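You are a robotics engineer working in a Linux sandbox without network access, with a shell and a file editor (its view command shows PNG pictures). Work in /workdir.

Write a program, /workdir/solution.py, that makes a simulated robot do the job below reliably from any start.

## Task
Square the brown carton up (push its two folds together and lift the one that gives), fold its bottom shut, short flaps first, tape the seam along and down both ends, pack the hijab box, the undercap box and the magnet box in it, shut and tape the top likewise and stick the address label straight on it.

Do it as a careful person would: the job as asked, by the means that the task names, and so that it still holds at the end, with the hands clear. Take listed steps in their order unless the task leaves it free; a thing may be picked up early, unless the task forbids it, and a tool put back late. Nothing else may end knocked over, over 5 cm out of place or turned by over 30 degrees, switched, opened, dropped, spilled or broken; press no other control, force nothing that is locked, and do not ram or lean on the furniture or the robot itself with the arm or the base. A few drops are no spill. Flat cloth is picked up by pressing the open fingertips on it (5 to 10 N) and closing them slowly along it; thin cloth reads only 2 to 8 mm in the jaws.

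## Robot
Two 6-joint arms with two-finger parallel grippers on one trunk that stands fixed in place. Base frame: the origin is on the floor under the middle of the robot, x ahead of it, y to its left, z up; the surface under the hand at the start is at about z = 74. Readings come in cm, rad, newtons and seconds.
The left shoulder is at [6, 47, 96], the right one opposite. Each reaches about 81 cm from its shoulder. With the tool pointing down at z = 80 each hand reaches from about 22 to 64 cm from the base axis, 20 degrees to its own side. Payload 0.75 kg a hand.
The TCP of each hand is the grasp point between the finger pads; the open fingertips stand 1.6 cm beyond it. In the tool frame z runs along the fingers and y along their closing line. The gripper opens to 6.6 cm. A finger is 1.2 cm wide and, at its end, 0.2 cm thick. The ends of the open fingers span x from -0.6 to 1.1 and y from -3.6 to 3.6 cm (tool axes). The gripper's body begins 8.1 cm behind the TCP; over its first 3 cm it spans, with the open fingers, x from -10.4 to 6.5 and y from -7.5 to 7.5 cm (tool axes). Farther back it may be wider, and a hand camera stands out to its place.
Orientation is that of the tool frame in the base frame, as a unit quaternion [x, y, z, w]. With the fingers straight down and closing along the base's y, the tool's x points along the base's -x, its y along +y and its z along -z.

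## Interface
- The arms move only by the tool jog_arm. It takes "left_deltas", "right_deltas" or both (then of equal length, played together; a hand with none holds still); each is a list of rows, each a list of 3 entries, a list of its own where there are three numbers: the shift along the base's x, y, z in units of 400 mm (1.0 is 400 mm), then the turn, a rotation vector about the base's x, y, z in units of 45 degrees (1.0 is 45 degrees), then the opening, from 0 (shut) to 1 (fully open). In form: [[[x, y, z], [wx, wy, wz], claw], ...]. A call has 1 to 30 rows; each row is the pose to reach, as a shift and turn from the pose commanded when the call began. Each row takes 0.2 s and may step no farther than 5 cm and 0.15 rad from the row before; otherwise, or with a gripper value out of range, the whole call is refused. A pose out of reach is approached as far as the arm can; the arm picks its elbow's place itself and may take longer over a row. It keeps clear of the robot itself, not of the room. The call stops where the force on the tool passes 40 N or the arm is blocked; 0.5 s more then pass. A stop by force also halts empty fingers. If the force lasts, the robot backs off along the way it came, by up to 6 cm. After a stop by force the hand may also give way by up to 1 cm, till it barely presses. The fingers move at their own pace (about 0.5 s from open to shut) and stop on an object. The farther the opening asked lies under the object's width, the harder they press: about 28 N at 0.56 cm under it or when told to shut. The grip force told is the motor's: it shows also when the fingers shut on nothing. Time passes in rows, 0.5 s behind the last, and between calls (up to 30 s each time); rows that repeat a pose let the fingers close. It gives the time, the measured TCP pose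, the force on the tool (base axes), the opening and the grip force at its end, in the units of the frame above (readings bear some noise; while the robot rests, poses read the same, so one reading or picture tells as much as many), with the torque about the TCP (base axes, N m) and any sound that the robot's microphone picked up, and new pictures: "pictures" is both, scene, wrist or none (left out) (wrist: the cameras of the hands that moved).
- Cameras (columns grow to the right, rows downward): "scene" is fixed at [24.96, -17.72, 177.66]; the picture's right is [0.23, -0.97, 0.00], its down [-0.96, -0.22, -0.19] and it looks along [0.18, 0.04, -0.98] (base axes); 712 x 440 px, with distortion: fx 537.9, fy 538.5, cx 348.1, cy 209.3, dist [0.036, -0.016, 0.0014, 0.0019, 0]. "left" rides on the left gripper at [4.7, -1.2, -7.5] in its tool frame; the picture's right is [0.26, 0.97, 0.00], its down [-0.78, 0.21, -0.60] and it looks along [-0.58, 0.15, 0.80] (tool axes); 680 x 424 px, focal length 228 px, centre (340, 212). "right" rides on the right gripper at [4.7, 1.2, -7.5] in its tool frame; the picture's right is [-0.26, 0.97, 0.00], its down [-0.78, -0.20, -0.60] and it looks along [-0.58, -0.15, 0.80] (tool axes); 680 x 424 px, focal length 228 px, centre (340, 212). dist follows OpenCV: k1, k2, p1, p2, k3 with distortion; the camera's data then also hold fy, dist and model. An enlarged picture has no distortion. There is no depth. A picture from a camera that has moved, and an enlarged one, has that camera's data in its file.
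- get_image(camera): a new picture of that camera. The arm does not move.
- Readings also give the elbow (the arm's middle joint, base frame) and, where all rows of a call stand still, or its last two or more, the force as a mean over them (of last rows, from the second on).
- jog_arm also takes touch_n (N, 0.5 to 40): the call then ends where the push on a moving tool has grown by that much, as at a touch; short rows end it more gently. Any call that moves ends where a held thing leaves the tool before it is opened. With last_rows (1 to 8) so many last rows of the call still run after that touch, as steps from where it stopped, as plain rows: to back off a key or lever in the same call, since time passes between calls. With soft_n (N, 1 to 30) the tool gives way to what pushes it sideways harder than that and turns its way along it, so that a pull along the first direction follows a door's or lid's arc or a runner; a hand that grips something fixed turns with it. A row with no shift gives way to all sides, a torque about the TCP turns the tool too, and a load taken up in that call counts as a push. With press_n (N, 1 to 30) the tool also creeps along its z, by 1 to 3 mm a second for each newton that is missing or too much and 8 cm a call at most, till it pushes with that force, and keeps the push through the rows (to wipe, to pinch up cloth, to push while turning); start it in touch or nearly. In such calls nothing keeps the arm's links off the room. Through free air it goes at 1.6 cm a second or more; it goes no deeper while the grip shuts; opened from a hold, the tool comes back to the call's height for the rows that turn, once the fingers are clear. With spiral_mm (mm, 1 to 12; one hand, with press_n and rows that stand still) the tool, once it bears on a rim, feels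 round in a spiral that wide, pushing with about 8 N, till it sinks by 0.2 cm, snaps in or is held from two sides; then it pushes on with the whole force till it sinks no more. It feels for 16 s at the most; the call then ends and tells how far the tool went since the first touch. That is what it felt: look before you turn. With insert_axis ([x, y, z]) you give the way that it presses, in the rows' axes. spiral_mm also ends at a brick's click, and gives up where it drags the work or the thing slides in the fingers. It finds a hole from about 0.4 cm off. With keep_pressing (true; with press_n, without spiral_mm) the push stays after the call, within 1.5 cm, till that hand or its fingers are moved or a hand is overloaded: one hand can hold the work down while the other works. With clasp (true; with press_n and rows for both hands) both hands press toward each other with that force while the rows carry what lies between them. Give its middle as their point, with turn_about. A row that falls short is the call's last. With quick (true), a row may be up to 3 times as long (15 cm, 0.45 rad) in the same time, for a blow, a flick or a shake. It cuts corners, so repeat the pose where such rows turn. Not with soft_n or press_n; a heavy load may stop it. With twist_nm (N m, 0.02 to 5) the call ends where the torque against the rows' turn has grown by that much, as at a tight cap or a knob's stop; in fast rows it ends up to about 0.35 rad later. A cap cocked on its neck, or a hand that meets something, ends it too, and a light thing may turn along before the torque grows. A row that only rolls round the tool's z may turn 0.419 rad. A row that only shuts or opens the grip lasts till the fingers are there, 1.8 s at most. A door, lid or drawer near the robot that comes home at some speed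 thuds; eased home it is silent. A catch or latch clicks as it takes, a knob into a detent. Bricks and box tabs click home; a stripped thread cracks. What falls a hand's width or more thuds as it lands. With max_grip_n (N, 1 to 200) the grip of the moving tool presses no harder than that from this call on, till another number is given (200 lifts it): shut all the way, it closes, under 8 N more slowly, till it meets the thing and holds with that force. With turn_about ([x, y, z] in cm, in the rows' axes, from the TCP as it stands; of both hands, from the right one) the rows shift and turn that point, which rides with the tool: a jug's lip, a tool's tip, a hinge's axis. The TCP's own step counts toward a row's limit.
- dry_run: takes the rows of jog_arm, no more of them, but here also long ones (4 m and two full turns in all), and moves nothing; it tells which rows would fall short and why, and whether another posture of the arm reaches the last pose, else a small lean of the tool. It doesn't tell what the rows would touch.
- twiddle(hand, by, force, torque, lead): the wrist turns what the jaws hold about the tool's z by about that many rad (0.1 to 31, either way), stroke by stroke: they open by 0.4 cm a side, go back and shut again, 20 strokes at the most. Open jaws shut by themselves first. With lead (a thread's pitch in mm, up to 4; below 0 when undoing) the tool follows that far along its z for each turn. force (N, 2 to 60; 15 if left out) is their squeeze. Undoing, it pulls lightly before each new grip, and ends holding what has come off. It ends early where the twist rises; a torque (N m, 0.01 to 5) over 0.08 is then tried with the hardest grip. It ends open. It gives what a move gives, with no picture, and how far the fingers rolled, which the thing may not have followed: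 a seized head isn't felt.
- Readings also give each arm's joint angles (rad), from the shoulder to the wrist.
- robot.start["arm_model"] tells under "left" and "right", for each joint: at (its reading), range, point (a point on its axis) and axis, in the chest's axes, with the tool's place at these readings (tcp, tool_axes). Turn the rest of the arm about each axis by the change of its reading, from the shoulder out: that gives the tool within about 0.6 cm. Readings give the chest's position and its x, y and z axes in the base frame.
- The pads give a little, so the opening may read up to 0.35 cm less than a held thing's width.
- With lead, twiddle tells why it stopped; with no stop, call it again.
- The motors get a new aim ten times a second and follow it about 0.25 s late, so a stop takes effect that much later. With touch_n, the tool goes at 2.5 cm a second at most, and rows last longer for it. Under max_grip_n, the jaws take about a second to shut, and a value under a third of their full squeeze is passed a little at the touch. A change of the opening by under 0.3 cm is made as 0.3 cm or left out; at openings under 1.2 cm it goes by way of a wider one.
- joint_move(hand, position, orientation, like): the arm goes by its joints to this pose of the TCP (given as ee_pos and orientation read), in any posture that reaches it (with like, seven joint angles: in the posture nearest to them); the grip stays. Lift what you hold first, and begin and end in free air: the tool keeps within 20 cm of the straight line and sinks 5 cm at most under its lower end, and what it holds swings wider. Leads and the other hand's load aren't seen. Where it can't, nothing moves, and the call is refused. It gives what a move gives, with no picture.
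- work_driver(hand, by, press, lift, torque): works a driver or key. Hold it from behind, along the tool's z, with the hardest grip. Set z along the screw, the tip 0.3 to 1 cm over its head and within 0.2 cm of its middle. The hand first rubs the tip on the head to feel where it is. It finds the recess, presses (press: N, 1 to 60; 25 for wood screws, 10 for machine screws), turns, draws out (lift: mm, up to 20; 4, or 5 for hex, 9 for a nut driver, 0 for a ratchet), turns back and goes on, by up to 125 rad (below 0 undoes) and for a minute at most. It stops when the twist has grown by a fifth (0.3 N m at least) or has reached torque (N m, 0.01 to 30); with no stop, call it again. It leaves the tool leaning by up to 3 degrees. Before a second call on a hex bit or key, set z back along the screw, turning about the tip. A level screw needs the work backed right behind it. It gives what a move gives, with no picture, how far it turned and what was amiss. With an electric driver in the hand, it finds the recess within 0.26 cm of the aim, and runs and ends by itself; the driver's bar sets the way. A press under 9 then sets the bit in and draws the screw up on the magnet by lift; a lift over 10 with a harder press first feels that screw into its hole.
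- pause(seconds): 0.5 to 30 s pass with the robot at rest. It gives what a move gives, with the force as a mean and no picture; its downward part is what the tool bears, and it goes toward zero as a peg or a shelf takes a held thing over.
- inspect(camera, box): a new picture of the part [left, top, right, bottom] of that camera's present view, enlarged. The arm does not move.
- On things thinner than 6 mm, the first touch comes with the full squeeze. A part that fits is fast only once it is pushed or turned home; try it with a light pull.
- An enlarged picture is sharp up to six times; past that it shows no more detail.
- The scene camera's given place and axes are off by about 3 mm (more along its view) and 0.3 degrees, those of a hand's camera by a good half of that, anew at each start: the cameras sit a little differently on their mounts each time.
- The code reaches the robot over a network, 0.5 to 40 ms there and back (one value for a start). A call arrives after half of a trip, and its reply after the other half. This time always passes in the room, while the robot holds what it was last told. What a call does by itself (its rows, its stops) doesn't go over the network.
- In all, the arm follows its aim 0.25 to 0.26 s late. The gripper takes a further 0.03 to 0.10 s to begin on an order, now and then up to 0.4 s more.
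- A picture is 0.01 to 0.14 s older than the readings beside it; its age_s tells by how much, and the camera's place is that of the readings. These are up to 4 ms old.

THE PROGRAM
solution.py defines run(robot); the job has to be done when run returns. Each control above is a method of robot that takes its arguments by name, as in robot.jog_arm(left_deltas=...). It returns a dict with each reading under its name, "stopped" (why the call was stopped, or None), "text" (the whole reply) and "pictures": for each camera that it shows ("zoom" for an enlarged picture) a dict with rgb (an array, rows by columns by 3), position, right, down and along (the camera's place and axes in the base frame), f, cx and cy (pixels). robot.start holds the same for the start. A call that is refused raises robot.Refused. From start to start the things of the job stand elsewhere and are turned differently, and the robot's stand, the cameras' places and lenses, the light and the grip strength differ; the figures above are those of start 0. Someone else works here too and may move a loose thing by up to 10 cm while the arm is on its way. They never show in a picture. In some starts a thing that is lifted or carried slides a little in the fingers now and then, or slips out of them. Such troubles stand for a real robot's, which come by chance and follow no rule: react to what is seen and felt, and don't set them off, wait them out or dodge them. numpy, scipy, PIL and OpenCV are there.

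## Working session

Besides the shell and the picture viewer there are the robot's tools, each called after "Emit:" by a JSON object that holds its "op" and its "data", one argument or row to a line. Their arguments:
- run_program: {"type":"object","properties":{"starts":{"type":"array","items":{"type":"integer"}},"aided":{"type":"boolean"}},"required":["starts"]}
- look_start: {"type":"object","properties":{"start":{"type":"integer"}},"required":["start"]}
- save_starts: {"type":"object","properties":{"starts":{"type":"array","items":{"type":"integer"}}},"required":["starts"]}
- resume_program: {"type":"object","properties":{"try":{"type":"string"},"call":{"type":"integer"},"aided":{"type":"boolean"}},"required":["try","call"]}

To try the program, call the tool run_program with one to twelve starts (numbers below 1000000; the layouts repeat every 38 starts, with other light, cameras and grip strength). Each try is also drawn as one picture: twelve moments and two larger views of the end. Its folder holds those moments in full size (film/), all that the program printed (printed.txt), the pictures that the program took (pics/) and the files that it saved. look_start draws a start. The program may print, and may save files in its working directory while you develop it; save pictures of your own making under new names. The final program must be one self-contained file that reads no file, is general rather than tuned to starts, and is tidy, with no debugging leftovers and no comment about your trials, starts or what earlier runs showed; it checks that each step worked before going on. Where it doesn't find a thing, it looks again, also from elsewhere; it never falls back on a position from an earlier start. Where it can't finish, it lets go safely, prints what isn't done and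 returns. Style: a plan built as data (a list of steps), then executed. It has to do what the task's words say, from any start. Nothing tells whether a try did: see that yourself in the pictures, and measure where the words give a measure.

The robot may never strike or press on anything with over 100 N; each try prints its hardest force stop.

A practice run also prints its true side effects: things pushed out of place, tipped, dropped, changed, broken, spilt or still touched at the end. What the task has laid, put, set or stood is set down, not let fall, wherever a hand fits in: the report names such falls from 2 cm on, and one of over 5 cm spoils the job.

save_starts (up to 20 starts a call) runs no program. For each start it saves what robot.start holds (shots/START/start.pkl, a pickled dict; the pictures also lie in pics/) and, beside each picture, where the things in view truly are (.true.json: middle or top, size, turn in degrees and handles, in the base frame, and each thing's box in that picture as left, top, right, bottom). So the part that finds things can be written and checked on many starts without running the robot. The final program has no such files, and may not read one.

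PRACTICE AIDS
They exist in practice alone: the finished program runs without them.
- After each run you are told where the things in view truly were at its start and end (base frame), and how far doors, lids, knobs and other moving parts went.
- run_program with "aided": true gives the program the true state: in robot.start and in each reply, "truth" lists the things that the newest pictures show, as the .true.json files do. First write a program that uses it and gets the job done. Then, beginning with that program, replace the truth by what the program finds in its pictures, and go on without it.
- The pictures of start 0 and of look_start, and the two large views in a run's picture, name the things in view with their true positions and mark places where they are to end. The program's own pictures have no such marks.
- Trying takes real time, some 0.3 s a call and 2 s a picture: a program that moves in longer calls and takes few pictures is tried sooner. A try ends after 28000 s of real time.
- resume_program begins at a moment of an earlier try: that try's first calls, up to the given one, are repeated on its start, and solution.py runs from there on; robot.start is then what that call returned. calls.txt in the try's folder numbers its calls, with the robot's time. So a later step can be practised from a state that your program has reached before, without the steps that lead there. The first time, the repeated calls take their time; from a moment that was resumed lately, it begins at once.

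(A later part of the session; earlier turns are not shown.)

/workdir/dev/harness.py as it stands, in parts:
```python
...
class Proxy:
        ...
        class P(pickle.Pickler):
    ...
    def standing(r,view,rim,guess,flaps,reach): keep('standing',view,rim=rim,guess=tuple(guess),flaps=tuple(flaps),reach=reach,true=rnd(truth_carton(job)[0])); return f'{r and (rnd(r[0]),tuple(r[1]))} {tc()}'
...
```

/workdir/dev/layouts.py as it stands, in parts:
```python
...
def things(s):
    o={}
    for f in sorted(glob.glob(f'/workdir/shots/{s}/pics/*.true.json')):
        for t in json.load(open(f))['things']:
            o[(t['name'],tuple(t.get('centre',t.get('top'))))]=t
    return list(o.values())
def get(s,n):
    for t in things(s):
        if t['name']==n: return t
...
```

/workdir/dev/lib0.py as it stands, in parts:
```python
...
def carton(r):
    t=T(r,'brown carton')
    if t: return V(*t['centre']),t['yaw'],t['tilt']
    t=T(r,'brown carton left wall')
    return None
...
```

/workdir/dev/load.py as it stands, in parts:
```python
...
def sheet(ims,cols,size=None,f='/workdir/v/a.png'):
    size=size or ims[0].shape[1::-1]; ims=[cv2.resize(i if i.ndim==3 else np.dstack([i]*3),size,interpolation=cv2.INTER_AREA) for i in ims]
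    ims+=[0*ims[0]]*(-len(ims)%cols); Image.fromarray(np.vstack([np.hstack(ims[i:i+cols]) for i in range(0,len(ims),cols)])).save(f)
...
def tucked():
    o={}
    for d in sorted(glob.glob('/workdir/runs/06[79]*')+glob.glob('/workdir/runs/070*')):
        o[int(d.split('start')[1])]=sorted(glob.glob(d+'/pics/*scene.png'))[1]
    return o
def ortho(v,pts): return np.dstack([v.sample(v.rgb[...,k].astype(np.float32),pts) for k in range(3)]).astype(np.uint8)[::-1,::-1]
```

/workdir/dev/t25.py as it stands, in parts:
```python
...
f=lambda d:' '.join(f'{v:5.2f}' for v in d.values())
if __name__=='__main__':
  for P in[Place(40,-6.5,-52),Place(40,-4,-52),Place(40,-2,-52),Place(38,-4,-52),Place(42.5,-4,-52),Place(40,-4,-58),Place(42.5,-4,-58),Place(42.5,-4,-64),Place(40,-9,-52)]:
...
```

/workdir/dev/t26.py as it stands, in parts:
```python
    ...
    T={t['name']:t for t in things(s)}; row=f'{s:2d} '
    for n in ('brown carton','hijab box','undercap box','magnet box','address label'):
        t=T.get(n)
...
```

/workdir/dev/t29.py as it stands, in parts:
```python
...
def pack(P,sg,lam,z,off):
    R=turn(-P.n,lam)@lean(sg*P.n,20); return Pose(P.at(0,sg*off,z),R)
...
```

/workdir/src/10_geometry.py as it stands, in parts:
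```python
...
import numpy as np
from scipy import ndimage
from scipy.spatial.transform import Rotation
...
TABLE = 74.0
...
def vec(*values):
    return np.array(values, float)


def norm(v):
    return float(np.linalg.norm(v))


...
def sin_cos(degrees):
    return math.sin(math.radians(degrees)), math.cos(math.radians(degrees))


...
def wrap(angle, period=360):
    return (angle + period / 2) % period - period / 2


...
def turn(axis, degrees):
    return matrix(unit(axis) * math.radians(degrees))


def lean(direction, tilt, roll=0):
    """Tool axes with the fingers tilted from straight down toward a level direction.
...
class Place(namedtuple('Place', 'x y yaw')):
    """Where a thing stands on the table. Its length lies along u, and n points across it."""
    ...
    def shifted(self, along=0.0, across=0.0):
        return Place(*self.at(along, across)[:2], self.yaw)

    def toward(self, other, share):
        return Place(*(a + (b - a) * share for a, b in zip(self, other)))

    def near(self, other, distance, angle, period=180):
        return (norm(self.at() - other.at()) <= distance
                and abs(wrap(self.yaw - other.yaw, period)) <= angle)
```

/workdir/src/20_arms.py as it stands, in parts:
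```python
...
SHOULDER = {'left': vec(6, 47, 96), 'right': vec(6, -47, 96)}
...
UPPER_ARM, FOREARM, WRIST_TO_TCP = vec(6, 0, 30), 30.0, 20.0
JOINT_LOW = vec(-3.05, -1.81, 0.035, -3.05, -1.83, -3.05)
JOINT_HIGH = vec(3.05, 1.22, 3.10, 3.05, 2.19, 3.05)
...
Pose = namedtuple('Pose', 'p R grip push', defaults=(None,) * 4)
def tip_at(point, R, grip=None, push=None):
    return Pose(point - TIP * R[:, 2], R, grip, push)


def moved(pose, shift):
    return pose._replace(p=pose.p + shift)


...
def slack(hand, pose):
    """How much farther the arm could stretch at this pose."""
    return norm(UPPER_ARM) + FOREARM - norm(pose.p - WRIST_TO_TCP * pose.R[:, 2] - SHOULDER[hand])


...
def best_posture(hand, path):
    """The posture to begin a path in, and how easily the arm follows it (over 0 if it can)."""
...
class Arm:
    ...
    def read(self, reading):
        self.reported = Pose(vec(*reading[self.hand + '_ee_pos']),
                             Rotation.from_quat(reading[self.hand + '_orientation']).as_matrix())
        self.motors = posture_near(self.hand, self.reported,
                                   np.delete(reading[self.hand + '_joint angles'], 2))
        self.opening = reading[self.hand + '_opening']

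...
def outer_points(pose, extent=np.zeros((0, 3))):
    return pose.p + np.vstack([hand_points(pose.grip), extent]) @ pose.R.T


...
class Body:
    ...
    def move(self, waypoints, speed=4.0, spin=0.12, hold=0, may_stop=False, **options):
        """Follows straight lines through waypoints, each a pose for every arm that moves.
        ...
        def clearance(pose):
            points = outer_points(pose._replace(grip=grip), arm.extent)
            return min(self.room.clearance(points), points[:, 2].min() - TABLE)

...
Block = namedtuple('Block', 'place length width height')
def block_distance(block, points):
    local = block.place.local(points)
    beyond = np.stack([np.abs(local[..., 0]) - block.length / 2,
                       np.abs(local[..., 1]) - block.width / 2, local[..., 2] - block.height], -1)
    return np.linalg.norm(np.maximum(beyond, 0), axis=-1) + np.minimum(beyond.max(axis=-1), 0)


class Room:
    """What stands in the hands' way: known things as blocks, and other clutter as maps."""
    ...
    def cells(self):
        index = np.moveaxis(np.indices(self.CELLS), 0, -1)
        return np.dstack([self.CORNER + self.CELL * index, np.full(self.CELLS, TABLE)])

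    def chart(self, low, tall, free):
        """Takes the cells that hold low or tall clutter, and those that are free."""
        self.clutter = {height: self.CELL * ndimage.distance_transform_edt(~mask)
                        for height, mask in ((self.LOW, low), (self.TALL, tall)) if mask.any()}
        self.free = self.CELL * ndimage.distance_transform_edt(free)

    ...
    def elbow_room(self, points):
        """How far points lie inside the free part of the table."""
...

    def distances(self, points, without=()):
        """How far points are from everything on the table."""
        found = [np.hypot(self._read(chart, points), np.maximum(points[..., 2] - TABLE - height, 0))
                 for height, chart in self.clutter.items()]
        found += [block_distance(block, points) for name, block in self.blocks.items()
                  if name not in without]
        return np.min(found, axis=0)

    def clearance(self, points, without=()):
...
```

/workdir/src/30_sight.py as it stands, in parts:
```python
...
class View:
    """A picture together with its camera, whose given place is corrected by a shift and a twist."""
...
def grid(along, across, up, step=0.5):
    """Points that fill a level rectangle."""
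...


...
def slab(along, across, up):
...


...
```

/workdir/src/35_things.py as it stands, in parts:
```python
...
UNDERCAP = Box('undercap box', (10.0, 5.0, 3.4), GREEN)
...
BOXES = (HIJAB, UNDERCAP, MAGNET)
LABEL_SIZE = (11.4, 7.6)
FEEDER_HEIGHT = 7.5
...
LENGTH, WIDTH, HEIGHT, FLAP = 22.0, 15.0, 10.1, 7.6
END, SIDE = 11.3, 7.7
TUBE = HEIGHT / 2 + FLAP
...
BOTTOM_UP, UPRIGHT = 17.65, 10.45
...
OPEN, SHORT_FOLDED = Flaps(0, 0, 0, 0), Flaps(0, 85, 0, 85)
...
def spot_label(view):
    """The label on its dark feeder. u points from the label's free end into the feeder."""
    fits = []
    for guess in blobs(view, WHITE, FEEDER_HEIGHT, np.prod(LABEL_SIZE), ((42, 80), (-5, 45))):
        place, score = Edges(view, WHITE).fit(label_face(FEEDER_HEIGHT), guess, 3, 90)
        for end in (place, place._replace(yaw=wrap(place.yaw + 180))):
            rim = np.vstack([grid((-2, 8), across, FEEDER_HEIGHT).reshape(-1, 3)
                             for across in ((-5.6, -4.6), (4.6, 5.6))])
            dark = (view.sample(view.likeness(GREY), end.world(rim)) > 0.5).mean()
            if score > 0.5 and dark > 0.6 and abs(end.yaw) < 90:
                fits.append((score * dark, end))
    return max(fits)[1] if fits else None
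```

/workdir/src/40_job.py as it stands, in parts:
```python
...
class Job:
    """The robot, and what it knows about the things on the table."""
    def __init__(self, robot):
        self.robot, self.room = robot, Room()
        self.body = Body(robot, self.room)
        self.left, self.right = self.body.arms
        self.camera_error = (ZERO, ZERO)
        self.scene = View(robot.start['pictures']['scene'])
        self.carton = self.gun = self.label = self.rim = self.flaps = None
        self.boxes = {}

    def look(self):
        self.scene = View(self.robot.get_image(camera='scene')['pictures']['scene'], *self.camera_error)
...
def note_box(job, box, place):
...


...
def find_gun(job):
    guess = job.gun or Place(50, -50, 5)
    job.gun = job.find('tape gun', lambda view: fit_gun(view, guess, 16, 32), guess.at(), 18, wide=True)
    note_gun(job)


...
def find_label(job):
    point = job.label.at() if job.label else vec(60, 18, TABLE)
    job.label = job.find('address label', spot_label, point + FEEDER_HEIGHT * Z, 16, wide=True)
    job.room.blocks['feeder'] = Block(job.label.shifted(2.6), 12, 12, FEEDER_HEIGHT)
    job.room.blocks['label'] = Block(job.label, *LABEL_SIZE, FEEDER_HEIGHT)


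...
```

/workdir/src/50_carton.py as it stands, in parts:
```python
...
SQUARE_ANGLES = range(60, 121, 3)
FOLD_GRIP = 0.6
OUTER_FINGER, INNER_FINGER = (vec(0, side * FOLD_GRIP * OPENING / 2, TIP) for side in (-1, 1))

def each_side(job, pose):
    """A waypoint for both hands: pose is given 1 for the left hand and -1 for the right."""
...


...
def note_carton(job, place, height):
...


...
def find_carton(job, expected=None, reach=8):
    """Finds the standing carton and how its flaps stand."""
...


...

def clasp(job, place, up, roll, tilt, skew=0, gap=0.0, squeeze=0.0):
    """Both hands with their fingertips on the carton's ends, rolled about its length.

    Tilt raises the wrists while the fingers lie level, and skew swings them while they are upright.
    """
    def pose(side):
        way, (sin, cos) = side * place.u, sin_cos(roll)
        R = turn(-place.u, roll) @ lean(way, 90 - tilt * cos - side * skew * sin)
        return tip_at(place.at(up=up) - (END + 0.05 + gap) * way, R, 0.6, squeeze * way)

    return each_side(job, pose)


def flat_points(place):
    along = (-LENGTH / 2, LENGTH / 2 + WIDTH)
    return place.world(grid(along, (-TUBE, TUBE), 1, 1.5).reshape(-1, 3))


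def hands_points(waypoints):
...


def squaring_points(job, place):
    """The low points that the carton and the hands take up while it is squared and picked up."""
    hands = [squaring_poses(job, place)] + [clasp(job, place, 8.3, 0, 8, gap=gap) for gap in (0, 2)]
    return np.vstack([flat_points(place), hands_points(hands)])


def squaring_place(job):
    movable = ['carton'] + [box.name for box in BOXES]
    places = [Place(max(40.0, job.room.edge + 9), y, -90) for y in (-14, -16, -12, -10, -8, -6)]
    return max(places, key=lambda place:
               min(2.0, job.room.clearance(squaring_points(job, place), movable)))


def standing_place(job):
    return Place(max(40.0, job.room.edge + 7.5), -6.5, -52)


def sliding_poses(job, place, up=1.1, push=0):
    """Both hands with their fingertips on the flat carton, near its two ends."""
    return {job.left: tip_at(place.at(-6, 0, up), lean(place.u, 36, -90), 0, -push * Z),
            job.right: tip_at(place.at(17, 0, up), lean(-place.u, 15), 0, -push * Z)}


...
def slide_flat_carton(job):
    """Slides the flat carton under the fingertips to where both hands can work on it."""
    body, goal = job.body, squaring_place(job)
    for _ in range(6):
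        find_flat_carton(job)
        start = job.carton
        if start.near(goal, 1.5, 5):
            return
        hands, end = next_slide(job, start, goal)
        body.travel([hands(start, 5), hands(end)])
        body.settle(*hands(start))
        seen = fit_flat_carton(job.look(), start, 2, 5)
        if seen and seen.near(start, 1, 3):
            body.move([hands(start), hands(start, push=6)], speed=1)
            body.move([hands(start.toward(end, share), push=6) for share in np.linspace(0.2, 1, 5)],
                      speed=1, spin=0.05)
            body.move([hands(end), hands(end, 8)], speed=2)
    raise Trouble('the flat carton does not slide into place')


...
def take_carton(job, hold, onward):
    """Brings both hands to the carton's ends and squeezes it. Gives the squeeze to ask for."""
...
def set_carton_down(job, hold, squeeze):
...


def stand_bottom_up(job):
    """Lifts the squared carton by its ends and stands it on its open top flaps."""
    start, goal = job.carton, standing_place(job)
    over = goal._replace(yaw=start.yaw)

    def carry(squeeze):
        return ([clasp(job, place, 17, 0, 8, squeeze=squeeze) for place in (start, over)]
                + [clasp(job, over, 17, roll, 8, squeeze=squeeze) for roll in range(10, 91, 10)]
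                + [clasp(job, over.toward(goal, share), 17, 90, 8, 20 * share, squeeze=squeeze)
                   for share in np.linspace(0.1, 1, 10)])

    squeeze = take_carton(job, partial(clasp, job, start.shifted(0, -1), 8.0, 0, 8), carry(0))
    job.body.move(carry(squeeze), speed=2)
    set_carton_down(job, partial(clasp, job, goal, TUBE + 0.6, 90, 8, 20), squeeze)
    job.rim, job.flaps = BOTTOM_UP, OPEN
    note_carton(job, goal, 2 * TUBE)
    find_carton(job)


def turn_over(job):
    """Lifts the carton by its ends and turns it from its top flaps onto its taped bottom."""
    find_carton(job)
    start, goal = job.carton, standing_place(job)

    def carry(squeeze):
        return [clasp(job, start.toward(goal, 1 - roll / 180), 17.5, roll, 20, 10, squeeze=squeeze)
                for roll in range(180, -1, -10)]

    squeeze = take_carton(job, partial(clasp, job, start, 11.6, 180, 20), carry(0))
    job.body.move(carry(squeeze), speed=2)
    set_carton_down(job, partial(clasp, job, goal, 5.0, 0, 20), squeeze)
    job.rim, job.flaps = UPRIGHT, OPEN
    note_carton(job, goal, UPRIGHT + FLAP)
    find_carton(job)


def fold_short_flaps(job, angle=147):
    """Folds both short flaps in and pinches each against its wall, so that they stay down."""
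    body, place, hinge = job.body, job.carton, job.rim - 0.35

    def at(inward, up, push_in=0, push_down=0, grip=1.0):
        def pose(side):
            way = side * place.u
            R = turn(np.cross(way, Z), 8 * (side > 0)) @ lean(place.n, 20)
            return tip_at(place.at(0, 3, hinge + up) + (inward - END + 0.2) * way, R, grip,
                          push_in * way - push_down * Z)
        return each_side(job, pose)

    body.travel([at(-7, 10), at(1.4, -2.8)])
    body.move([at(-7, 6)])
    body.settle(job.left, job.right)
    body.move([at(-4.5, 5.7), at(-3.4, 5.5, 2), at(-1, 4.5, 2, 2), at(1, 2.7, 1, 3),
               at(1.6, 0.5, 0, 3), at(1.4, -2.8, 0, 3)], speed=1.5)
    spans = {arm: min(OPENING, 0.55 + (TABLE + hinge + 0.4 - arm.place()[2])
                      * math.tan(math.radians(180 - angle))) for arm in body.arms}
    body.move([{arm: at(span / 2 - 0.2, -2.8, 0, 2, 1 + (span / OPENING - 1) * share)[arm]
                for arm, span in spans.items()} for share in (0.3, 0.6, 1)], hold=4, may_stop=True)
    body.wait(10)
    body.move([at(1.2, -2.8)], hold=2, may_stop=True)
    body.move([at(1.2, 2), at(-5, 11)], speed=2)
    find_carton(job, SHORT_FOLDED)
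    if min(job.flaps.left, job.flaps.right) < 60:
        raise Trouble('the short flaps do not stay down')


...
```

```bash
cd /workdir; python - <<'E'
s=open('src/50_carton.py').read()
a=s.index('def clasp('); b=s.index('def flat_points')
s=s[:a]+'''def clasp(job, place, up, roll, tilts, gap=0.0, squeeze=0.0):
    """Both hands with their fingertips on the carton's ends, rolled about its length.

    The tilts, of the left hand and the right, are about the line through the fingertips.
    """
    def pose(side):
        way = side * place.u
        R = turn(-place.u, roll) @ lean(way, 90 - tilts[side < 0])
        return tip_at(place.at(up=up) - (END + 0.05 + gap) * way, R, 0.5, squeeze * way)

    return each_side(job, pose)


'''+s[b:]
s=s.replace("[clasp(job, place, 8.3, 0, 8, gap=gap) for gap in (0, 2)]","[clasp(job, place, 8, 0, (22, 22), gap) for gap in (0, 2)]")
s=s.replace('''    return np.vstack([flat_points(place), hands_points(hands)])
''','''    leaning = np.vstack([grid((-LENGTH / 2 - up,) * 2, (-TUBE, TUBE), up, 1.5)[0] for up in range(9)])
    return np.vstack([flat_points(place), hands_points(hands), place.world(leaning)])
''')
a=s.index('def squaring_place'); b=s.index('def sliding_poses')
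s=s[:a]+'''def choose_work_places(job):
    """Picks the places where the carton is squared and where it stands, clear of the clutter."""
    room = job.room
    job.squaring = max(
        (Place(max(40.0, room.edge + 9), y, -90) for y in range(-17, -5)),
        key=lambda place: (min(2.0, room.clearance(squaring_points(job, place), MOVABLE)),
                           -abs(place.y - min(job.carton.y, -13))))
    x = max(38.5, room.edge + 7.5)
    job.standing = max((Place(x, y, -42 - 0.3 * x) for y in (-4, -5, -6, -7, -8)), key=lambda place:
                       min(2.0, room.clearance(standing_points(job, place), MOVABLE)))


def standing_points(job, place):
    """The low points that the standing carton takes up, and the hands that turn it over."""
    hands = [clasp(job, place, up, roll + TURNING_ROLL, (tilt, tilt), gap) for gap in (0, 3)
             for up, roll, tilt in ((10.6, 180, -TURNING_TILT), (7, 0, TURNING_TILT))]
    floor = grid((-END - 1.5, END + 1.5), (-SIDE - 1.5, SIDE + 1.5), 1, 1.5).reshape(-1, 3)
    return np.vstack([place.world(floor), hands_points(hands)])


'''+s[b:]
s=s.replace('''        movable = ['carton'] + [box.name for box in BOXES]
        return slack('left', pose) > 6 and job.room.clearance(outer_points(pose), movable) > 1''','''        return slack('left', pose) > 6 and job.room.clearance(outer_points(pose), MOVABLE) > 1''')
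s=s.replace("body, goal = job.body, squaring_place(job)","body, goal = job.body, job.squaring")
s=s.replace("FOLD_GRIP = 0.6\n","MOVABLE = ['carton'] + [box.name for box in BOXES]\nTURNING_ROLL, TURNING_TILT = -25, 26\nFOLD_GRIP = 0.6\n")
a=s.index('def stand_bottom_up'); b=s.index('def fold_short_flaps')
s=s[:a]+'''def stand_bottom_up(job):
    """Lifts the squared carton by its ends and stands it on its open top flaps."""
    start, goal = job.carton.shifted(0, -1), job.standing
    over = goal._replace(yaw=start.yaw)

    def carry(squeeze):
        return ([clasp(job, place, 17, 0, (15, 15), squeeze=squeeze) for place in (start, over)]
                + [clasp(job, over, 17, roll, (15 - roll / 6,) * 2, squeeze=squeeze)
                   for roll in range(10, 91, 10)]
                + [clasp(job, over.toward(goal, share), 17, 90, (20 * share, -20 * share),
                         squeeze=squeeze) for share in np.linspace(0.1, 1, 10)])

    squeeze = take_carton(job, partial(clasp, job, start, 8.0, 0, (22, 22)), carry(0))
    job.body.move(carry(squeeze), speed=2)
    set_carton_down(job, partial(clasp, job, goal, TUBE + 0.6, 90, (20, -20)), squeeze)
    job.rim, job.flaps = BOTTOM_UP, OPEN
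    note_carton(job, goal, 2 * TUBE)
    find_carton(job)


def turn_over(job):
    """Lifts the carton by its ends and turns it from its top flaps onto its taped bottom."""
    find_carton(job)
    start, goal = job.carton, job.standing

    def hold(place, up, roll, **options):
        tilt = TURNING_TILT * sin_cos(roll)[1]
        place = place._replace(yaw=place.yaw - 10 * sin_cos(roll)[0])
        return clasp(job, place, up, roll + TURNING_ROLL, (tilt, tilt), **options)

    def carry(squeeze):
        return [hold(start.toward(goal, 1 - roll / 180), 18.5, roll, squeeze=squeeze)
                for roll in range(180, -1, -10)]

    squeeze = take_carton(job, partial(hold, start, 10.8, 180), carry(0))
    job.body.move(carry(squeeze), speed=2)
    set_carton_down(job, partial(hold, goal, 6.2, 0), squeeze)
    job.rim, job.flaps = UPRIGHT, OPEN
    note_carton(job, goal, UPRIGHT + FLAP)
    find_carton(job)


'''+s[b:]
open('src/50_carton.py','w').write(s)
s=open('src/40_job.py').read()
s=s.replace("        self.carton = self.gun = self.label = self.rim = self.flaps = None\n        self.boxes = {}\n","        self.carton = self.gun = self.label = self.rim = self.flaps = None\n        self.squaring = self.standing = None\n        self.boxes = {}\n")
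open('src/40_job.py','w').write(s)
s=open('src/20_arms.py').read()
s=s.replace('''    def distances(self, points, without=()):
        """How far points are from everything on the table."""''','''    def distances(self, points, without=()):
        """How far points are from everything on the table but the things named."""''')
open('src/20_arms.py','w').write(s)
E
cat > src/70_boxes.py <<'E'
# --------------------------------------------------------------------------------------------
# The boxes
# --------------------------------------------------------------------------------------------

# The end of the box that the fingers lean toward, their tilt that way and sideways, and how far
# from the middle toward that end they hold it.
Grasp = namedtuple('Grasp', 'end tilt aside along')
BOX_WEIGHT, BOX_GRIP = 1.0, 20
SPREAD = 36


def box_hold(box, grasp):
    """The TCP's pose in the axes of the box, from the middle of its base."""
    return Pose(vec(grasp.end * grasp.along, 0, box.size[2] - 0.6),
                turn(X, grasp.aside) @ lean(grasp.end * X, grasp.tilt), 1)


def on_box(box, grasp, place):
    hold = box_hold(box, grasp)
    return Pose(place.world(hold.p), place.axes @ hold.R, 1)


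def packing_grasps(box):
    """Grasps that keep the camera inside the carton's wall when the box lies across the carton."""
    return [Grasp(end, 22, 0, min(3.0, box.size[0] / 2 - 3.2)) for end in (1, -1)]


def any_grasps(box):
    options = itertools.product((0, 8, -8, 15, -15), (0, 15, 28, 40), (1, -1))
    return [Grasp(end, tilt, aside, -(box.size[0] / 2 - 3.2) * (tilt > 20) / 1.5)
            for aside, tilt, end in options]


def descent_points(box, grasp):
    """The hand's outer points on its way down onto a box, in the axes of the box."""
    points = outer_points(box_hold(box, grasp))
    return np.vstack([points, points + 5 * Z])


def can_grasp(job, box, grasp, place):
    pose = on_box(box, grasp, place)
    return (job.room.clearance(place.world(descent_points(box, grasp)), [box.name]) > 0.4
            and slack('left', pose) > 3.5 and best_posture('left', [moved(pose, 8 * Z), pose])[1] > 0)


def open_carton(place):
    return Block(place, 2 * END, 2 * (SIDE + FLAP * sin_cos(SPREAD)[0]), UPRIGHT + FLAP)


def needed_points(job):
    """The points that the carton and the hands will take up before the boxes are packed."""
    points = [standing_points(job, job.standing)]
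    if job.rim is None:
        slide = [job.carton.toward(job.squaring, share) for share in np.linspace(0, 1, 6)]
        points += [squaring_points(job, job.squaring)] + [flat_points(place) for place in slide]
    points = np.vstack(points)
    return points[points[:, 2] < TABLE + 5]


def parking_margins(job, box, places, needed):
    """How well a box would be out of the way at these places, and still within reach to pack."""
    room, (length, width, height) = job.room, box.size
    origins, axes = np.array([place.at() for place in places]), np.array([p.axes for p in places])

    def world(points, chosen):
        return origins[chosen, None] + np.einsum('nij,pj->npi', axes[chosen], points)

    body = grid((-length / 2, length / 2), (-width / 2, width / 2), height, 1.4).reshape(-1, 3)
    needed = needed[needed[:, 2] < TABLE + height + 1]
    body = world(body, slice(None))
    margins = room.elbow_room(body).min(axis=1) - 0.5
    good = margins > 0
    apart = spatial.cKDTree(needed[:, :2]).query(body[good][..., :2])[0] - 1.2
    clear = room.distances(body[good] - (height - 0.5) * Z, ['carton', box.name]) - 1.0
    margins[good] = np.minimum(margins[good], np.minimum(apart, clear).min(axis=1))
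    good, reachable = margins > 0, []
    for grasp in packing_grasps(box):
        hold, hand = box_hold(box, grasp), world(descent_points(box, grasp), good)
        wrists = world([hold.p - WRIST_TO_TCP * hold.R[:, 2]], good)[:, 0]
        reachable.append(np.min([
            room.distances(hand, ['carton', box.name]).min(axis=1) - 0.5,
            block_distance(open_carton(job.standing), hand).min(axis=1) - 1.0,
            norm(UPPER_ARM) + FOREARM - 4.5 - np.linalg.norm(wrists - SHOULDER['left'], axis=1)], axis=0))
    margins[good] = np.minimum(margins[good], np.max(reachable, axis=0))
    return margins


def parking_move(job, box, needed):
    """A grasp and a new place for a box that is in the way, or None."""
    grasps = [grasp for grasp in any_grasps(box) if can_grasp(job, box, grasp, job.boxes[box])][:6]
    places = [Place(*each) for each in itertools.product(
        np.arange(27.0, 58), np.arange(4.0, 42), range(-180, 0, 15))]
    margins = parking_margins(job, box, places, needed)
    merit = np.minimum(margins, 0.8) + [norm(p.at() - job.standing.at()) / 40 for p in places]
    for index in np.argsort(-np.where(margins > 0.25, merit, -np.inf))[:min(60, (margins > 0.25).sum())]:
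        for grasp, yaw in itertools.product(grasps, (0, 180)):
            goal = places[index]._replace(yaw=places[index].yaw + yaw)
            if can_grasp(job, box, grasp._replace(aside=0), goal):
                return grasp, goal
    return None
E
sed -i 's/^from scipy import ndimage/from scipy import ndimage, spatial/' src/10_geometry.py
cat > dev/t31.py <<'E'
from load import *
import time
EDGE={1:30,15:30,29:30,31:30,26:35}
def mock(s):
    j=Job.__new__(Job); j.room=Room(); j.left,j.right='left','right'; j.boxes={}; j.rim=None; j.room.edge=EDGE.get(s,25)
    T=things(s); D={t['name']:t for t in T}; P=lambda t:Place(*t['centre'][:2],t['yaw'])
    if 'brown carton' in D: j.carton=P(D['brown carton'])
    else: j.carton=Place(45,-12,-90)
    j.room.blocks['carton']=Block(j.carton.shifted(WIDTH/2),LENGTH+WIDTH,2*TUBE,1.3)
    l=P(D['address label']); j.label=l._replace(yaw=wrap(l.yaw+90,180))
    j.room.blocks['feeder']=Block(j.label.shifted(2.6),12,12,FEEDER_HEIGHT); j.room.blocks['label']=Block(j.label,*LABEL_SIZE,FEEDER_HEIGHT)
    if 'tape gun' in D: pass
    for b in BOXES: note_box(j,b,P(D[b.name]))
    by=next((t['centre'][1] for t in T if 'bracket' in t['name']),36)
    c=j.room.cells(); low=(c[...,1]>by-2)&(c[...,0]>j.room.edge+5)&(c[...,0]<j.room.edge+40)
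    j.room.chart(low,c[...,0]>70,~low&(c[...,0]>j.room.edge))
    return j
def outline_(im,place,l,w,col,P): cv2.polylines(im,[np.array([P(p) for p in place.world(slab((-l/2,l/2),(-w/2,w/2),0))])],True,col,1,cv2.LINE_AA)
if __name__=='__main__':
  ims=[]
  for s in range(38):
    t0=time.time(); j=mock(s); choose_work_places(j); need=needed_points(j); o=f'{s:2} sq {j.squaring.y} st {j.standing.y} '
    im=np.full((180,240,3),255,np.uint8); P=lambda p:(int((50-p[1])*3.5),int((70-p[0])*3.5))
    im[j.room.free[(np.arange(180)[:,None]/-3.5*2+110).astype(int),(np.arange(240)[None]/-3.5*2+270).astype(int)]==0]=200
    for p in need: cv2.circle(im,P(p),1,(255,200,120),-1)
    for b in BOXES: outline_(im,j.boxes[b],*b.size[:2],(170,170,170),P)
    for k in range(9):
        bad=[b for b in BOXES if parking_margins(j,b,[j.boxes[b]],need)[0]<=0]
        if not bad: break
        for b in bad:
            m=parking_move(j,b,need)
            if m: note_box(j,b,m[1]); o+=f' {b.name[0]}{m[0].tilt},{m[0].aside}'; break
        else: o+=' STUCK '+','.join(b.name[0]+str(sum(can_grasp(j,b,g,j.boxes[b]) for g in any_grasps(b))) for b in bad); break
    print(o,f'{time.time()-t0:.1f}s')
    for b,col in zip(BOXES,((255,0,120),(0,160,0),(0,0,255))): outline_(im,j.boxes[b],*b.size[:2],col,P)
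    f=j.room.blocks['feeder']; outline_(im,f.place,12,12,(0,0,0),P); cv2.putText(im,str(s),(3,14),0,.5,(0,0,0),1); ims.append(im)
  sheet(ims,7)
E
cd dev; python t31.py
```

```text
 0 sq -17 st -4  STUCK h3,u27 1.9s
 1 sq -13 st -4  u15,0 1.7s
 2 sq -14 st -4  m0,0 STUCK h8 3.4s
 3 sq -16 st -4  h0,0 STUCK u4 2.3s
 4 sq -13 st -4  m28,0 1.3s
 5 sq -13 st -4  h0,0 m0,-8 2.8s
 6 sq -17 st -4  u28,0 STUCK h17 3.2s
 7 sq -13 st -4  h15,0 1.3s
 8 sq -13 st -4  h0,0 u0,-8 2.4s
 9 sq -13 st -4  u0,0 STUCK m4 1.8s
10 sq -14 st -4  h0,0 u0,0 2.5s
11 sq -13 st -4  0.0s
12 sq -14 st -4  h28,0 STUCK u0,m0 2.8s
13 sq -13 st -4  h0,0 u0,8 m0,0 3.2s
14 sq -17 st -4  h15,0 m0,0 1.7s
15 sq -13 st -4  h15,0 STUCK u0 2.0s
16 sq -17 st -4  u0,0 m15,0 STUCK h2 3.6s
17 sq -16 st -4  h0,0 STUCK m0 1.8s
18 sq -13 st -4  h0,0 u0,0 2.9s
19 sq -13 st -4  h0,0 m0,8 1.9s
20 sq -13 st -4  h0,0 u15,8 STUCK m0 3.0s
21 sq -13 st -4  m0,0 STUCK h15 3.3s
22 sq -13 st -4  h15,0 u0,0 2.5s
23 sq -17 st -4  h0,0 m0,0 2.1s
24 sq -17 st -4  h28,0 STUCK u13,m27 2.2s
25 sq -17 st -4  h15,8 m15,-8 STUCK u27 3.0s
26 sq -13 st -4  h40,0 u0,0 2.0s
27 sq -13 st -4  h0,0 u0,0 2.5s
28 sq -13 st -4  u0,0 h0,0 m15,8 4.5s
29 sq -13 st -4  h0,0 1.6s
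30 sq -13 st -4  h0,0 m0,0 2.5s
31 sq -13 st -4  u0,0 h28,15 STUCK m9 3.4s
32 sq -17 st -4  h15,0 u0,0 m28,8 2.6s
33 sq -13 st -4  h0,0 u0,0 m15,0 3.3s
34 sq -13 st -4  STUCK h25 1.2s
35 sq -17 st -4  u15,0 m0,0 STUCK h19 4.6s
36 sq -13 st -4  h15,8 u15,0 2.1s
37 sq -17 st -4  u0,0 STUCK h11,m0 3.5s
```

View /workdir/v/a.png

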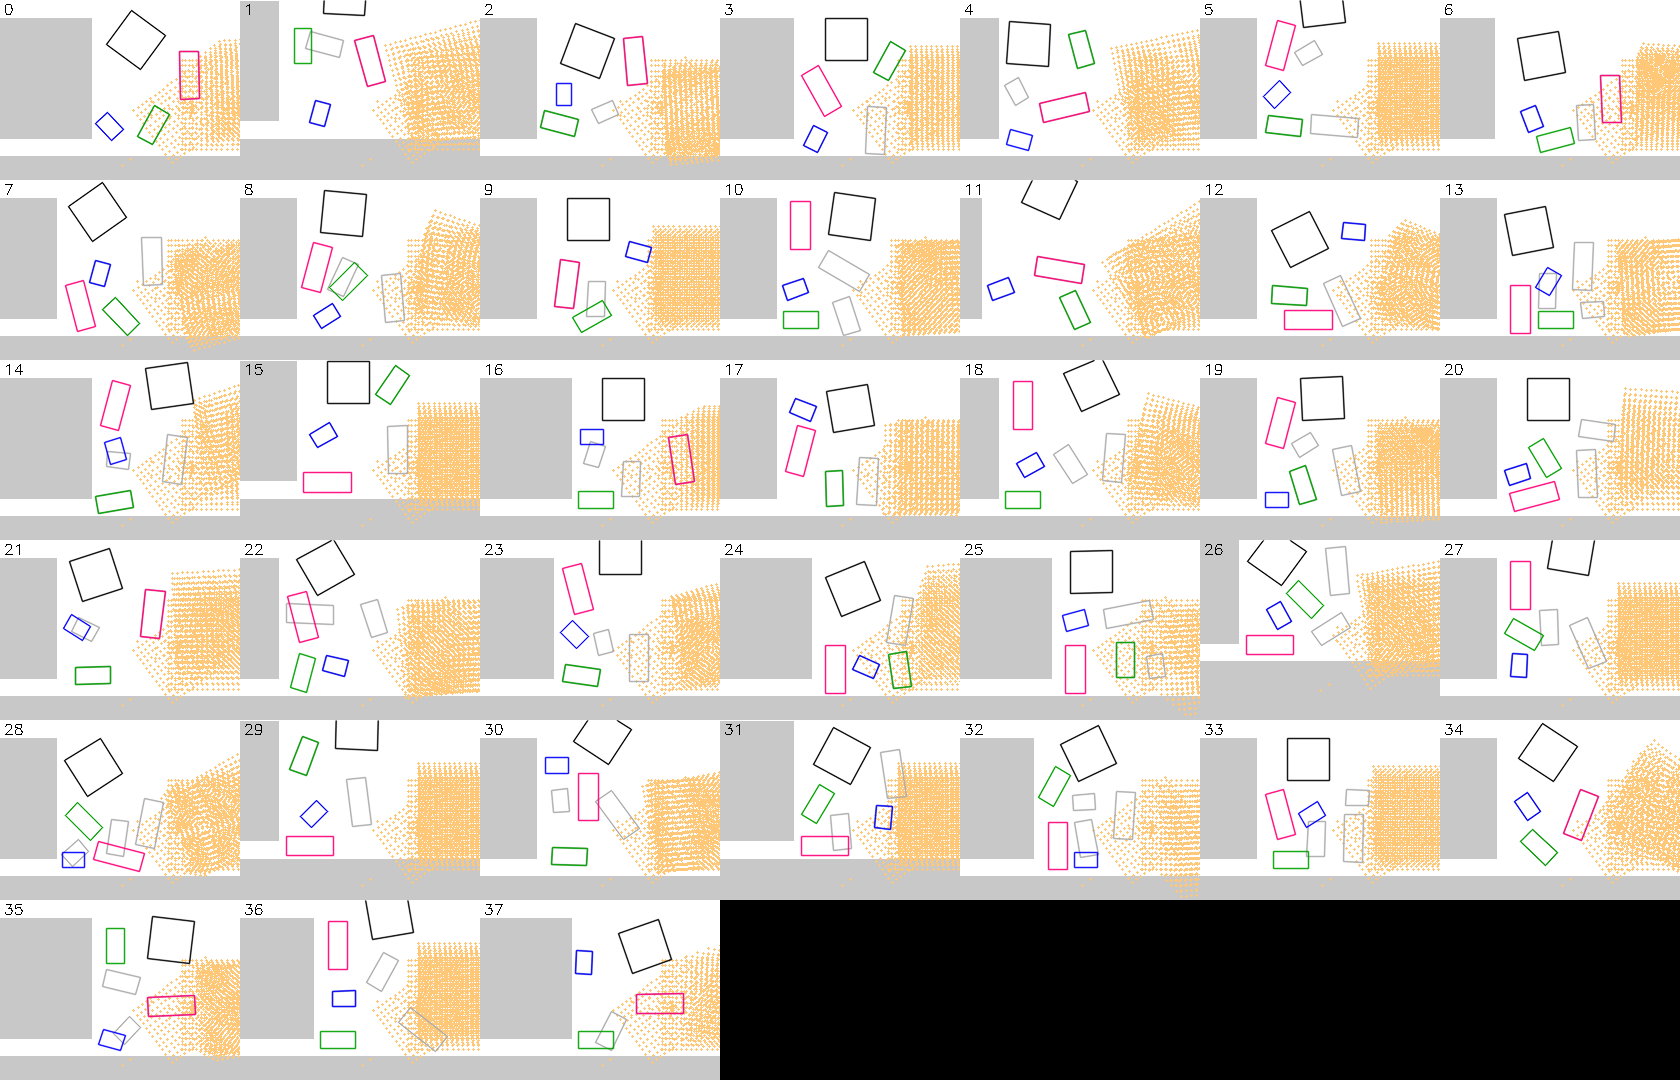

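```bash
cd /workdir; python - <<'E'
s=open('src/10_geometry.py').read()
s=s.replace('''    def toward(self, other, share):''','''    def both_ways(self):
        return [self, self._replace(yaw=wrap(self.yaw + 180))]

    def toward(self, other, share):''')
open('src/10_geometry.py','w').write(s)
s=open('src/35_things.py').read()
s=s.replace("for end in (place, place._replace(yaw=wrap(place.yaw + 180))):","for end in place.both_ways():")
open('src/35_things.py','w').write(s)
s=open('src/50_carton.py').read()
a=s.index('def choose_work_places'); b=s.index('def standing_points')
s=s[:a]+'''def squaring_place(job):
    places = [Place(max(40.0, job.room.edge + 9), y, -90) for y in range(-17, -5)]
    return max(places, key=lambda place: (
        min(2.0, job.room.clearance(squaring_points(job, place), MOVABLE)),
        -abs(place.y - min(job.carton.y, -13))))


def standing_places(job):
    """Places where both arms can work on the standing carton, the best first."""
    x = max(38.0, job.room.edge + 7.5)
    return sorted((Place(x, y, -42 - 0.3 * x) for y in (-4, -6, -8)), key=lambda place:
                  -min(1.5, job.room.clearance(standing_points(job, place), MOVABLE)))


'''+s[b:]
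open('src/50_carton.py','w').write(s)
E
cat > src/70_boxes.py <<'E'
# --------------------------------------------------------------------------------------------
# The boxes
# --------------------------------------------------------------------------------------------

# How far the fingers are tilted along the box and sideways, and how far along it they hold it.
Grasp = namedtuple('Grasp', 'tilt aside along')
BOX_WEIGHT, BOX_GRIP = 1.0, 20
SPREAD = 34


def on_box(box, grasp, place=Place(0, 0, 0)):
    return Pose(place.at(grasp.along, 0, box.size[2] - 0.6),
                place.axes @ turn(X, grasp.aside) @ lean(X, grasp.tilt), 1)


def packing_grasp(box):
    """The grasp that keeps the hand's camera inside the wall when the box lies across the carton."""
    return Grasp(22, 0, min(3.0, box.size[0] / 2 - 3.2))


def descent_points(pose):
    return np.vstack([outer_points(moved(pose, up * Z)) for up in (0, 5)])


def can_grasp(job, box, pose):
    return (slack('left', pose) > 3.2 and job.room.clearance(descent_points(pose), [box.name]) > 0.4
            and best_posture('left', [moved(pose, 6 * Z), pose])[1] > -0.05)


def possible_grasps(job, box):
    """The grasps that take a box from where it is, each with the way round that it goes with."""
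    far = box.size[0] / 2 - 2.2
    for aside, tilt, along, place in itertools.product(
            (0, 8, -8, 15, -15, 22, -22), (0, 15, -15, 28, -28, 40, 50), (0, -far, far),
            job.boxes[box].both_ways()):
        if can_grasp(job, box, on_box(box, Grasp(tilt, aside, along), place)):
            yield Grasp(tilt, aside, along), place


def open_carton(place):
    return Block(place, 2 * END, 2 * (SIDE + FLAP * sin_cos(SPREAD)[0]), UPRIGHT + FLAP)


def needed_points(job):
    """The low points that the carton and the hands take up until the boxes are packed."""
    points = [standing_points(job, job.standing)]
    if job.rim is None:
        slide = [job.carton.toward(job.squaring, share) for share in np.linspace(0, 1, 6)]
        points += [squaring_points(job, job.squaring)] + [flat_points(place) for place in slide]
    points = np.vstack(points)
    return points[points[:, 2] < TABLE + 4.8]


class Spots:
    """The places where a box is out of the way and can be taken to be packed, the best first."""

    def __init__(self, job, box, needed):
        room, (length, width, height) = job.room, box.size
        self.places = np.array(job.boxes[box].both_ways() + list(itertools.product(
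            np.arange(26.5, 58), np.arange(6, 42), range(0, 360, 15))))
        self.margins = np.r_[1.0, 1.0, np.zeros(len(self.places) - 2)]
        self.room = np.full(len(self.places), 1.0)
        hold = on_box(box, packing_grasp(box))
        self.body = grid((-length / 2, length / 2), (-width / 2, width / 2), TABLE + 1, 1.4).reshape(-1, 3)
        self.hand = descent_points(hold)
        wrist = hold.p - WRIST_TO_TCP * hold.R[:, 2]
        self._need(4.0, [wrist], lambda points: ARM_LENGTH - np.linalg.norm(points - SHOULDER['left'], axis=-1))
        self._need(0.6, self.body, room.elbow_room)
        self._need(0.8, self.body, partial(room.distances, without=MOVABLE))
        self._need(1.0, self.body, lambda points: spatial.cKDTree(needed[:, :2]).query(points[..., :2])[0])
        self._need(1.0, self.hand, partial(block_distance, open_carton(job.standing)))
        self._need(0.6, self.hand, partial(room.distances, without=MOVABLE))
        self.places = self.places[np.argsort(-self.margins - self.room, kind='stable')]

    def _world(self, points):
        yaws = np.radians(self.places[:, 2:])
        x, y, z = np.transpose(points)
        return np.stack(np.broadcast_arrays(self.places[:, :1] + x * np.cos(yaws) - y * np.sin(yaws),
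                                            self.places[:, 1:2] + x * np.sin(yaws) + y * np.cos(yaws), z), -1)

    def _need(self, least, points, distance):
        spare = distance(self._world(points)).min(axis=1) - least
        self.room = np.minimum(self.room, spare)
        good = spare > 0
        self.places, self.margins, self.room = self.places[good], self.margins[good], self.room[good]

    def clear_of(self, blocks):
        good = np.ones(len(self.places), bool)
        for block, (points, least) in itertools.product(blocks, ((self.body, 1.2), (self.hand, 0.7))):
            good &= block_distance(block, self._world(points)).min(axis=1) > least
        return [Place(*place) for place in self.places[good]]


def parking_plan(job, spots, hands):
    """The moves that bring the boxes to such spots, where none is in the hand's way to another."""
    if not spots:
        return []
    for box in spots:
        start, tried = job.boxes[box], []
        grasps = None
        for goal in spots[box].clear_of([job.room.blocks[other.name] for other in job.boxes if other != box]):
            hold = on_box(box, packing_grasp(box), goal)
            if (len(tried) == 6 or any(goal.near(place, 3.5, 40) for place in tried)
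                    or block_distance(Block(goal, *box.size), hands).min(initial=9) < 0.7
                    or best_posture('left', [moved(hold, 6 * Z), hold])[1] < 0.05):
                continue
            moves = []
            if not goal.near(start, 0.01, 0.01):
                if grasps is None:
                    grasps = list(itertools.islice(possible_grasps(job, box), 5))
                moves = [(box, grasp, way, end) for grasp, way in grasps for end in goal.both_ways()
                         if can_grasp(job, box, on_box(box, grasp._replace(aside=0), end))][:1]
                if not moves:
                    continue
            tried.append(goal)
            note_box(job, box, goal)
            rest = parking_plan(job, {other: spots[other] for other in spots if other != box},
                                np.vstack([hands, descent_points(hold)]))
            note_box(job, box, start)
            if rest is not None:
                return moves + rest
    return None
E
python - <<'E'
s=open('/workdir/src/20_arms.py').read()
s=s.replace("JOINT_LOW =","ARM_LENGTH = norm(UPPER_ARM) + FOREARM\nJOINT_LOW =",1).replace("return norm(UPPER_ARM) + FOREARM - norm(pose.p","return ARM_LENGTH - norm(pose.p")
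open('/workdir/src/20_arms.py','w').write(s)
s=open('/workdir/dev/t31.py').read()
a=s.index("  for s in range(38):"); 
s=s[:a]+'''  for s in (map(int,sys.argv[1:]) if sys.argv[1:] else range(38)):
    t0=time.time(); j=mock(s); j.squaring=squaring_place(j); o=f'{s:2} sq {j.squaring.y} '
    for j.standing in standing_places(j):
        need=needed_points(j); sp={b:Spots(j,b,need) for b in BOXES}; plan=parking_plan(j,sp,np.zeros((0,3)))
        o+=f'| {j.standing.y} {[len(x.places) for x in sp.values()]}'
        if plan is not None: break
    im=np.full((180,240,3),255,np.uint8); P=lambda p:(int((50-p[1])*3.5),int((70-p[0])*3.5))
    im[j.room.free[(np.arange(180)[:,None]/-3.5*2+110).astype(int),(np.arange(240)[None]/-3.5*2+270).astype(int)]==0]=200
    for p in need: cv2.circle(im,P(p),1,(255,200,120),-1)
    for b in BOXES: outline_(im,j.boxes[b],*b.size[:2],(170,170,170),P)
    if plan is None: o+=' STUCK '+str([len(list(possible_grasps(j,b))) for b in BOXES])
    for b,g,w,e in plan or []: note_box(j,b,e); o+=f' {b.name[0]}{g.tilt},{g.aside}'
    print(o,f'{time.time()-t0:.1f}s',flush=True)
    for b,col in zip(BOXES,((255,0,120),(0,160,0),(0,0,255))): outline_(im,j.boxes[b],*b.size[:2],col,P)
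    f=j.room.blocks['feeder']; outline_(im,f.place,12,12,(0,0,0),P); cv2.putText(im,str(s),(3,14),0,.5,(0,0,0),1); ims.append(im)
  sheet(ims,7)
'''
s=s.replace("c[...,1]>by-2","c[...,1]>by-1.5")
open('/workdir/dev/t31.py','w').write(s)
E
cd dev; timeout 560 python t31.py
```

```text
 0 sq -17 | -4 [16, 157, 319]| -6 [138, 519, 719]| -8 [513, 1133, 1322] STUCK [27, 161, 124] 10.8s
 1 sq -13 | -4 [6385, 7561, 7938] u15,0 m15,8 5.8s
 2 sq -14 | -4 [1637, 2482, 2730] m0,0 h15,0 4.1s
 3 sq -16 | -4 [818, 1554, 1807] h0,0 m0,0 u28,0 3.4s
 4 sq -13 | -4 [3820, 4958, 5136] 6.0s
 5 sq -13 | -4 [4754, 6016, 6232] h0,0 u0,0 5.6s
 6 sq -17 | -4 [1431, 2181, 2564] u0,0 m0,0 h0,0 2.8s
 7 sq -13 | -4 [2524, 3534, 3813] h0,0 u0,0 3.8s
 8 sq -13 | -4 [2440, 3439, 3713] h0,0 u0,0 m0,0 4.4s
 9 sq -13 | -4 [2165, 3124, 3436] u0,0 m15,8 3.4s
10 sq -14 | -4 [3240, 4605, 4914] h0,0 u0,0 m0,0 4.5s
11 sq -13 | -4 [9213, 11026, 11385] 8.3s
12 sq -14 | -4 [1181, 1945, 2198] h0,0 u0,0 m15,22 2.6s
13 sq -13 | -4 [1535, 2304, 2511] h0,0 u0,0 m0,0 3.5s
14 sq -17 | -4 [363, 734, 935] h0,0 m0,0 1.6s
15 sq -13 | -4 [2097, 3000, 3428]| -6 [2562, 3619, 4102]| -8 [2901, 4166, 4721] STUCK [145, 0, 106] 120.5s
16 sq -17 | -4 [18, 163, 373]| -6 [148, 559, 802]| -8 [556, 1223, 1457] STUCK [27, 190, 111] 13.2s
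17 sq -16 | -4 [2810, 4214, 4515] h0,0 u0,0 4.0s
18 sq -13 | -4 [7261, 8668, 8937] h0,0 u0,0 8.6s
19 sq -13 | -4 [2678, 3908, 4252] h0,0 m0,8 4.9s
20 sq -13 | -4 [2163, 3124, 3438] h0,0 u-15,0 m0,0 4.2s
21 sq -13 | -4 [2289, 3250, 3508] m0,0 h0,0 5.0s
22 sq -13 | -4 [4844, 6163, 6464] h0,0 u0,0 m40,0 5.9s
23 sq -17 | -4 [1815, 2887, 3095] h0,0 u15,0 m15,15 3.9s
24 sq -17 | -4 [16, 154, 303]| -6 [131, 477, 668]| -8 [444, 1000, 1176] STUCK [45, 81, 241] 12.1s
25 sq -17 | -4 [17, 164, 341] u0,0 h28,0 m28,0 2.2s
26 sq -13 | -4 [2787, 3713, 4118] h28,0 u0,0 m0,0 3.5s
27 sq -13 | -4 [4587, 5840, 6064] h0,0 u0,0 m0,0 5.0s
28 sq -13 | -4 [1738, 2577, 2822] h0,0 u0,0 m0,0 3.0s
29 sq -13 | -4 [5768, 6981, 7416] h0,0 m0,0 5.6s
30 sq -13 | -4 [3977, 5280, 5557] h0,0 u15,0 4.6s
31 sq -13 | -4 [399, 904, 1147]| -6 [692, 1337, 1639]| -8 [857, 1668, 2043] h-28,15 u28,0 m0,8 13.4s
32 sq -17 | -4 [1036, 1926, 2200] h0,0 u0,0 m15,8 2.7s
33 sq -13 | -4 [2163, 3124, 3436] h0,0 u0,0 m15,0 3.4s
34 sq -13 | -4 [2538, 3579, 3856] m0,0 h0,0 4.3s
35 sq -17 | -4 [288, 652, 863] h0,0 u0,0 m0,0 1.5s
36 sq -13 | -4 [2028, 3070, 3261] h50,0 u0,0 m0,0 3.1s
37 sq -17 | -4 [195, 575, 805]| -6 [429, 1118, 1373]| -8 [973, 1928, 2172] STUCK [92, 185, 0] 31.1s
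```

```bash
cd /workdir/dev; cat > t32.py <<'E'
from t31 import *
T=tucked(); ims=[]
for s in (15,12,37,0):
    v=View(pic(T.get(s) or f"/workdir/shots/{s}/pics/000_scene.png")); pts=grid((22,78),(-15,40),TABLE+3,.14); im=ortho(v,pts).copy(); k=1/.14
    P=lambda p:(int((40-p[1])*k),int((78-p[0])*k)); j=mock(s)
    for n,b in j.room.blocks.items(): outline_(im,b.place,b.length,b.width,(0,255,255),P)
    ims.append(im)
sheet(ims,4)
j=mock(15); b=UNDERCAP; res=[]
for aside,tilt,along,pl in itertools.product(range(-24,25,8),range(-50,61,10),(-3,0,3),j.boxes[b].both_ways()):
    p=on_box(b,Grasp(tilt,aside,along),pl); res.append((min(slack('left',p)-3.2,j.room.clearance(descent_points(p),[b.name])-.4),aside,tilt,along,pl.yaw,descent_points(p)[:,2].min()-74))
print(np.round(sorted(res)[-5:],1))
E
python t32.py
```

```text
[[ -0.7 -24.  -40.    0.  146.   -0.1]
 [ -0.7  24.   40.    0.  -34.   -0.1]
 [ -0.6  -8.  -50.   -3.  146.   -0.2]
 [ -0.6   8.   50.    3.  -34.    0.8]
 [ -0.1  24.   60.    3.  -34.   -0.3]]
```

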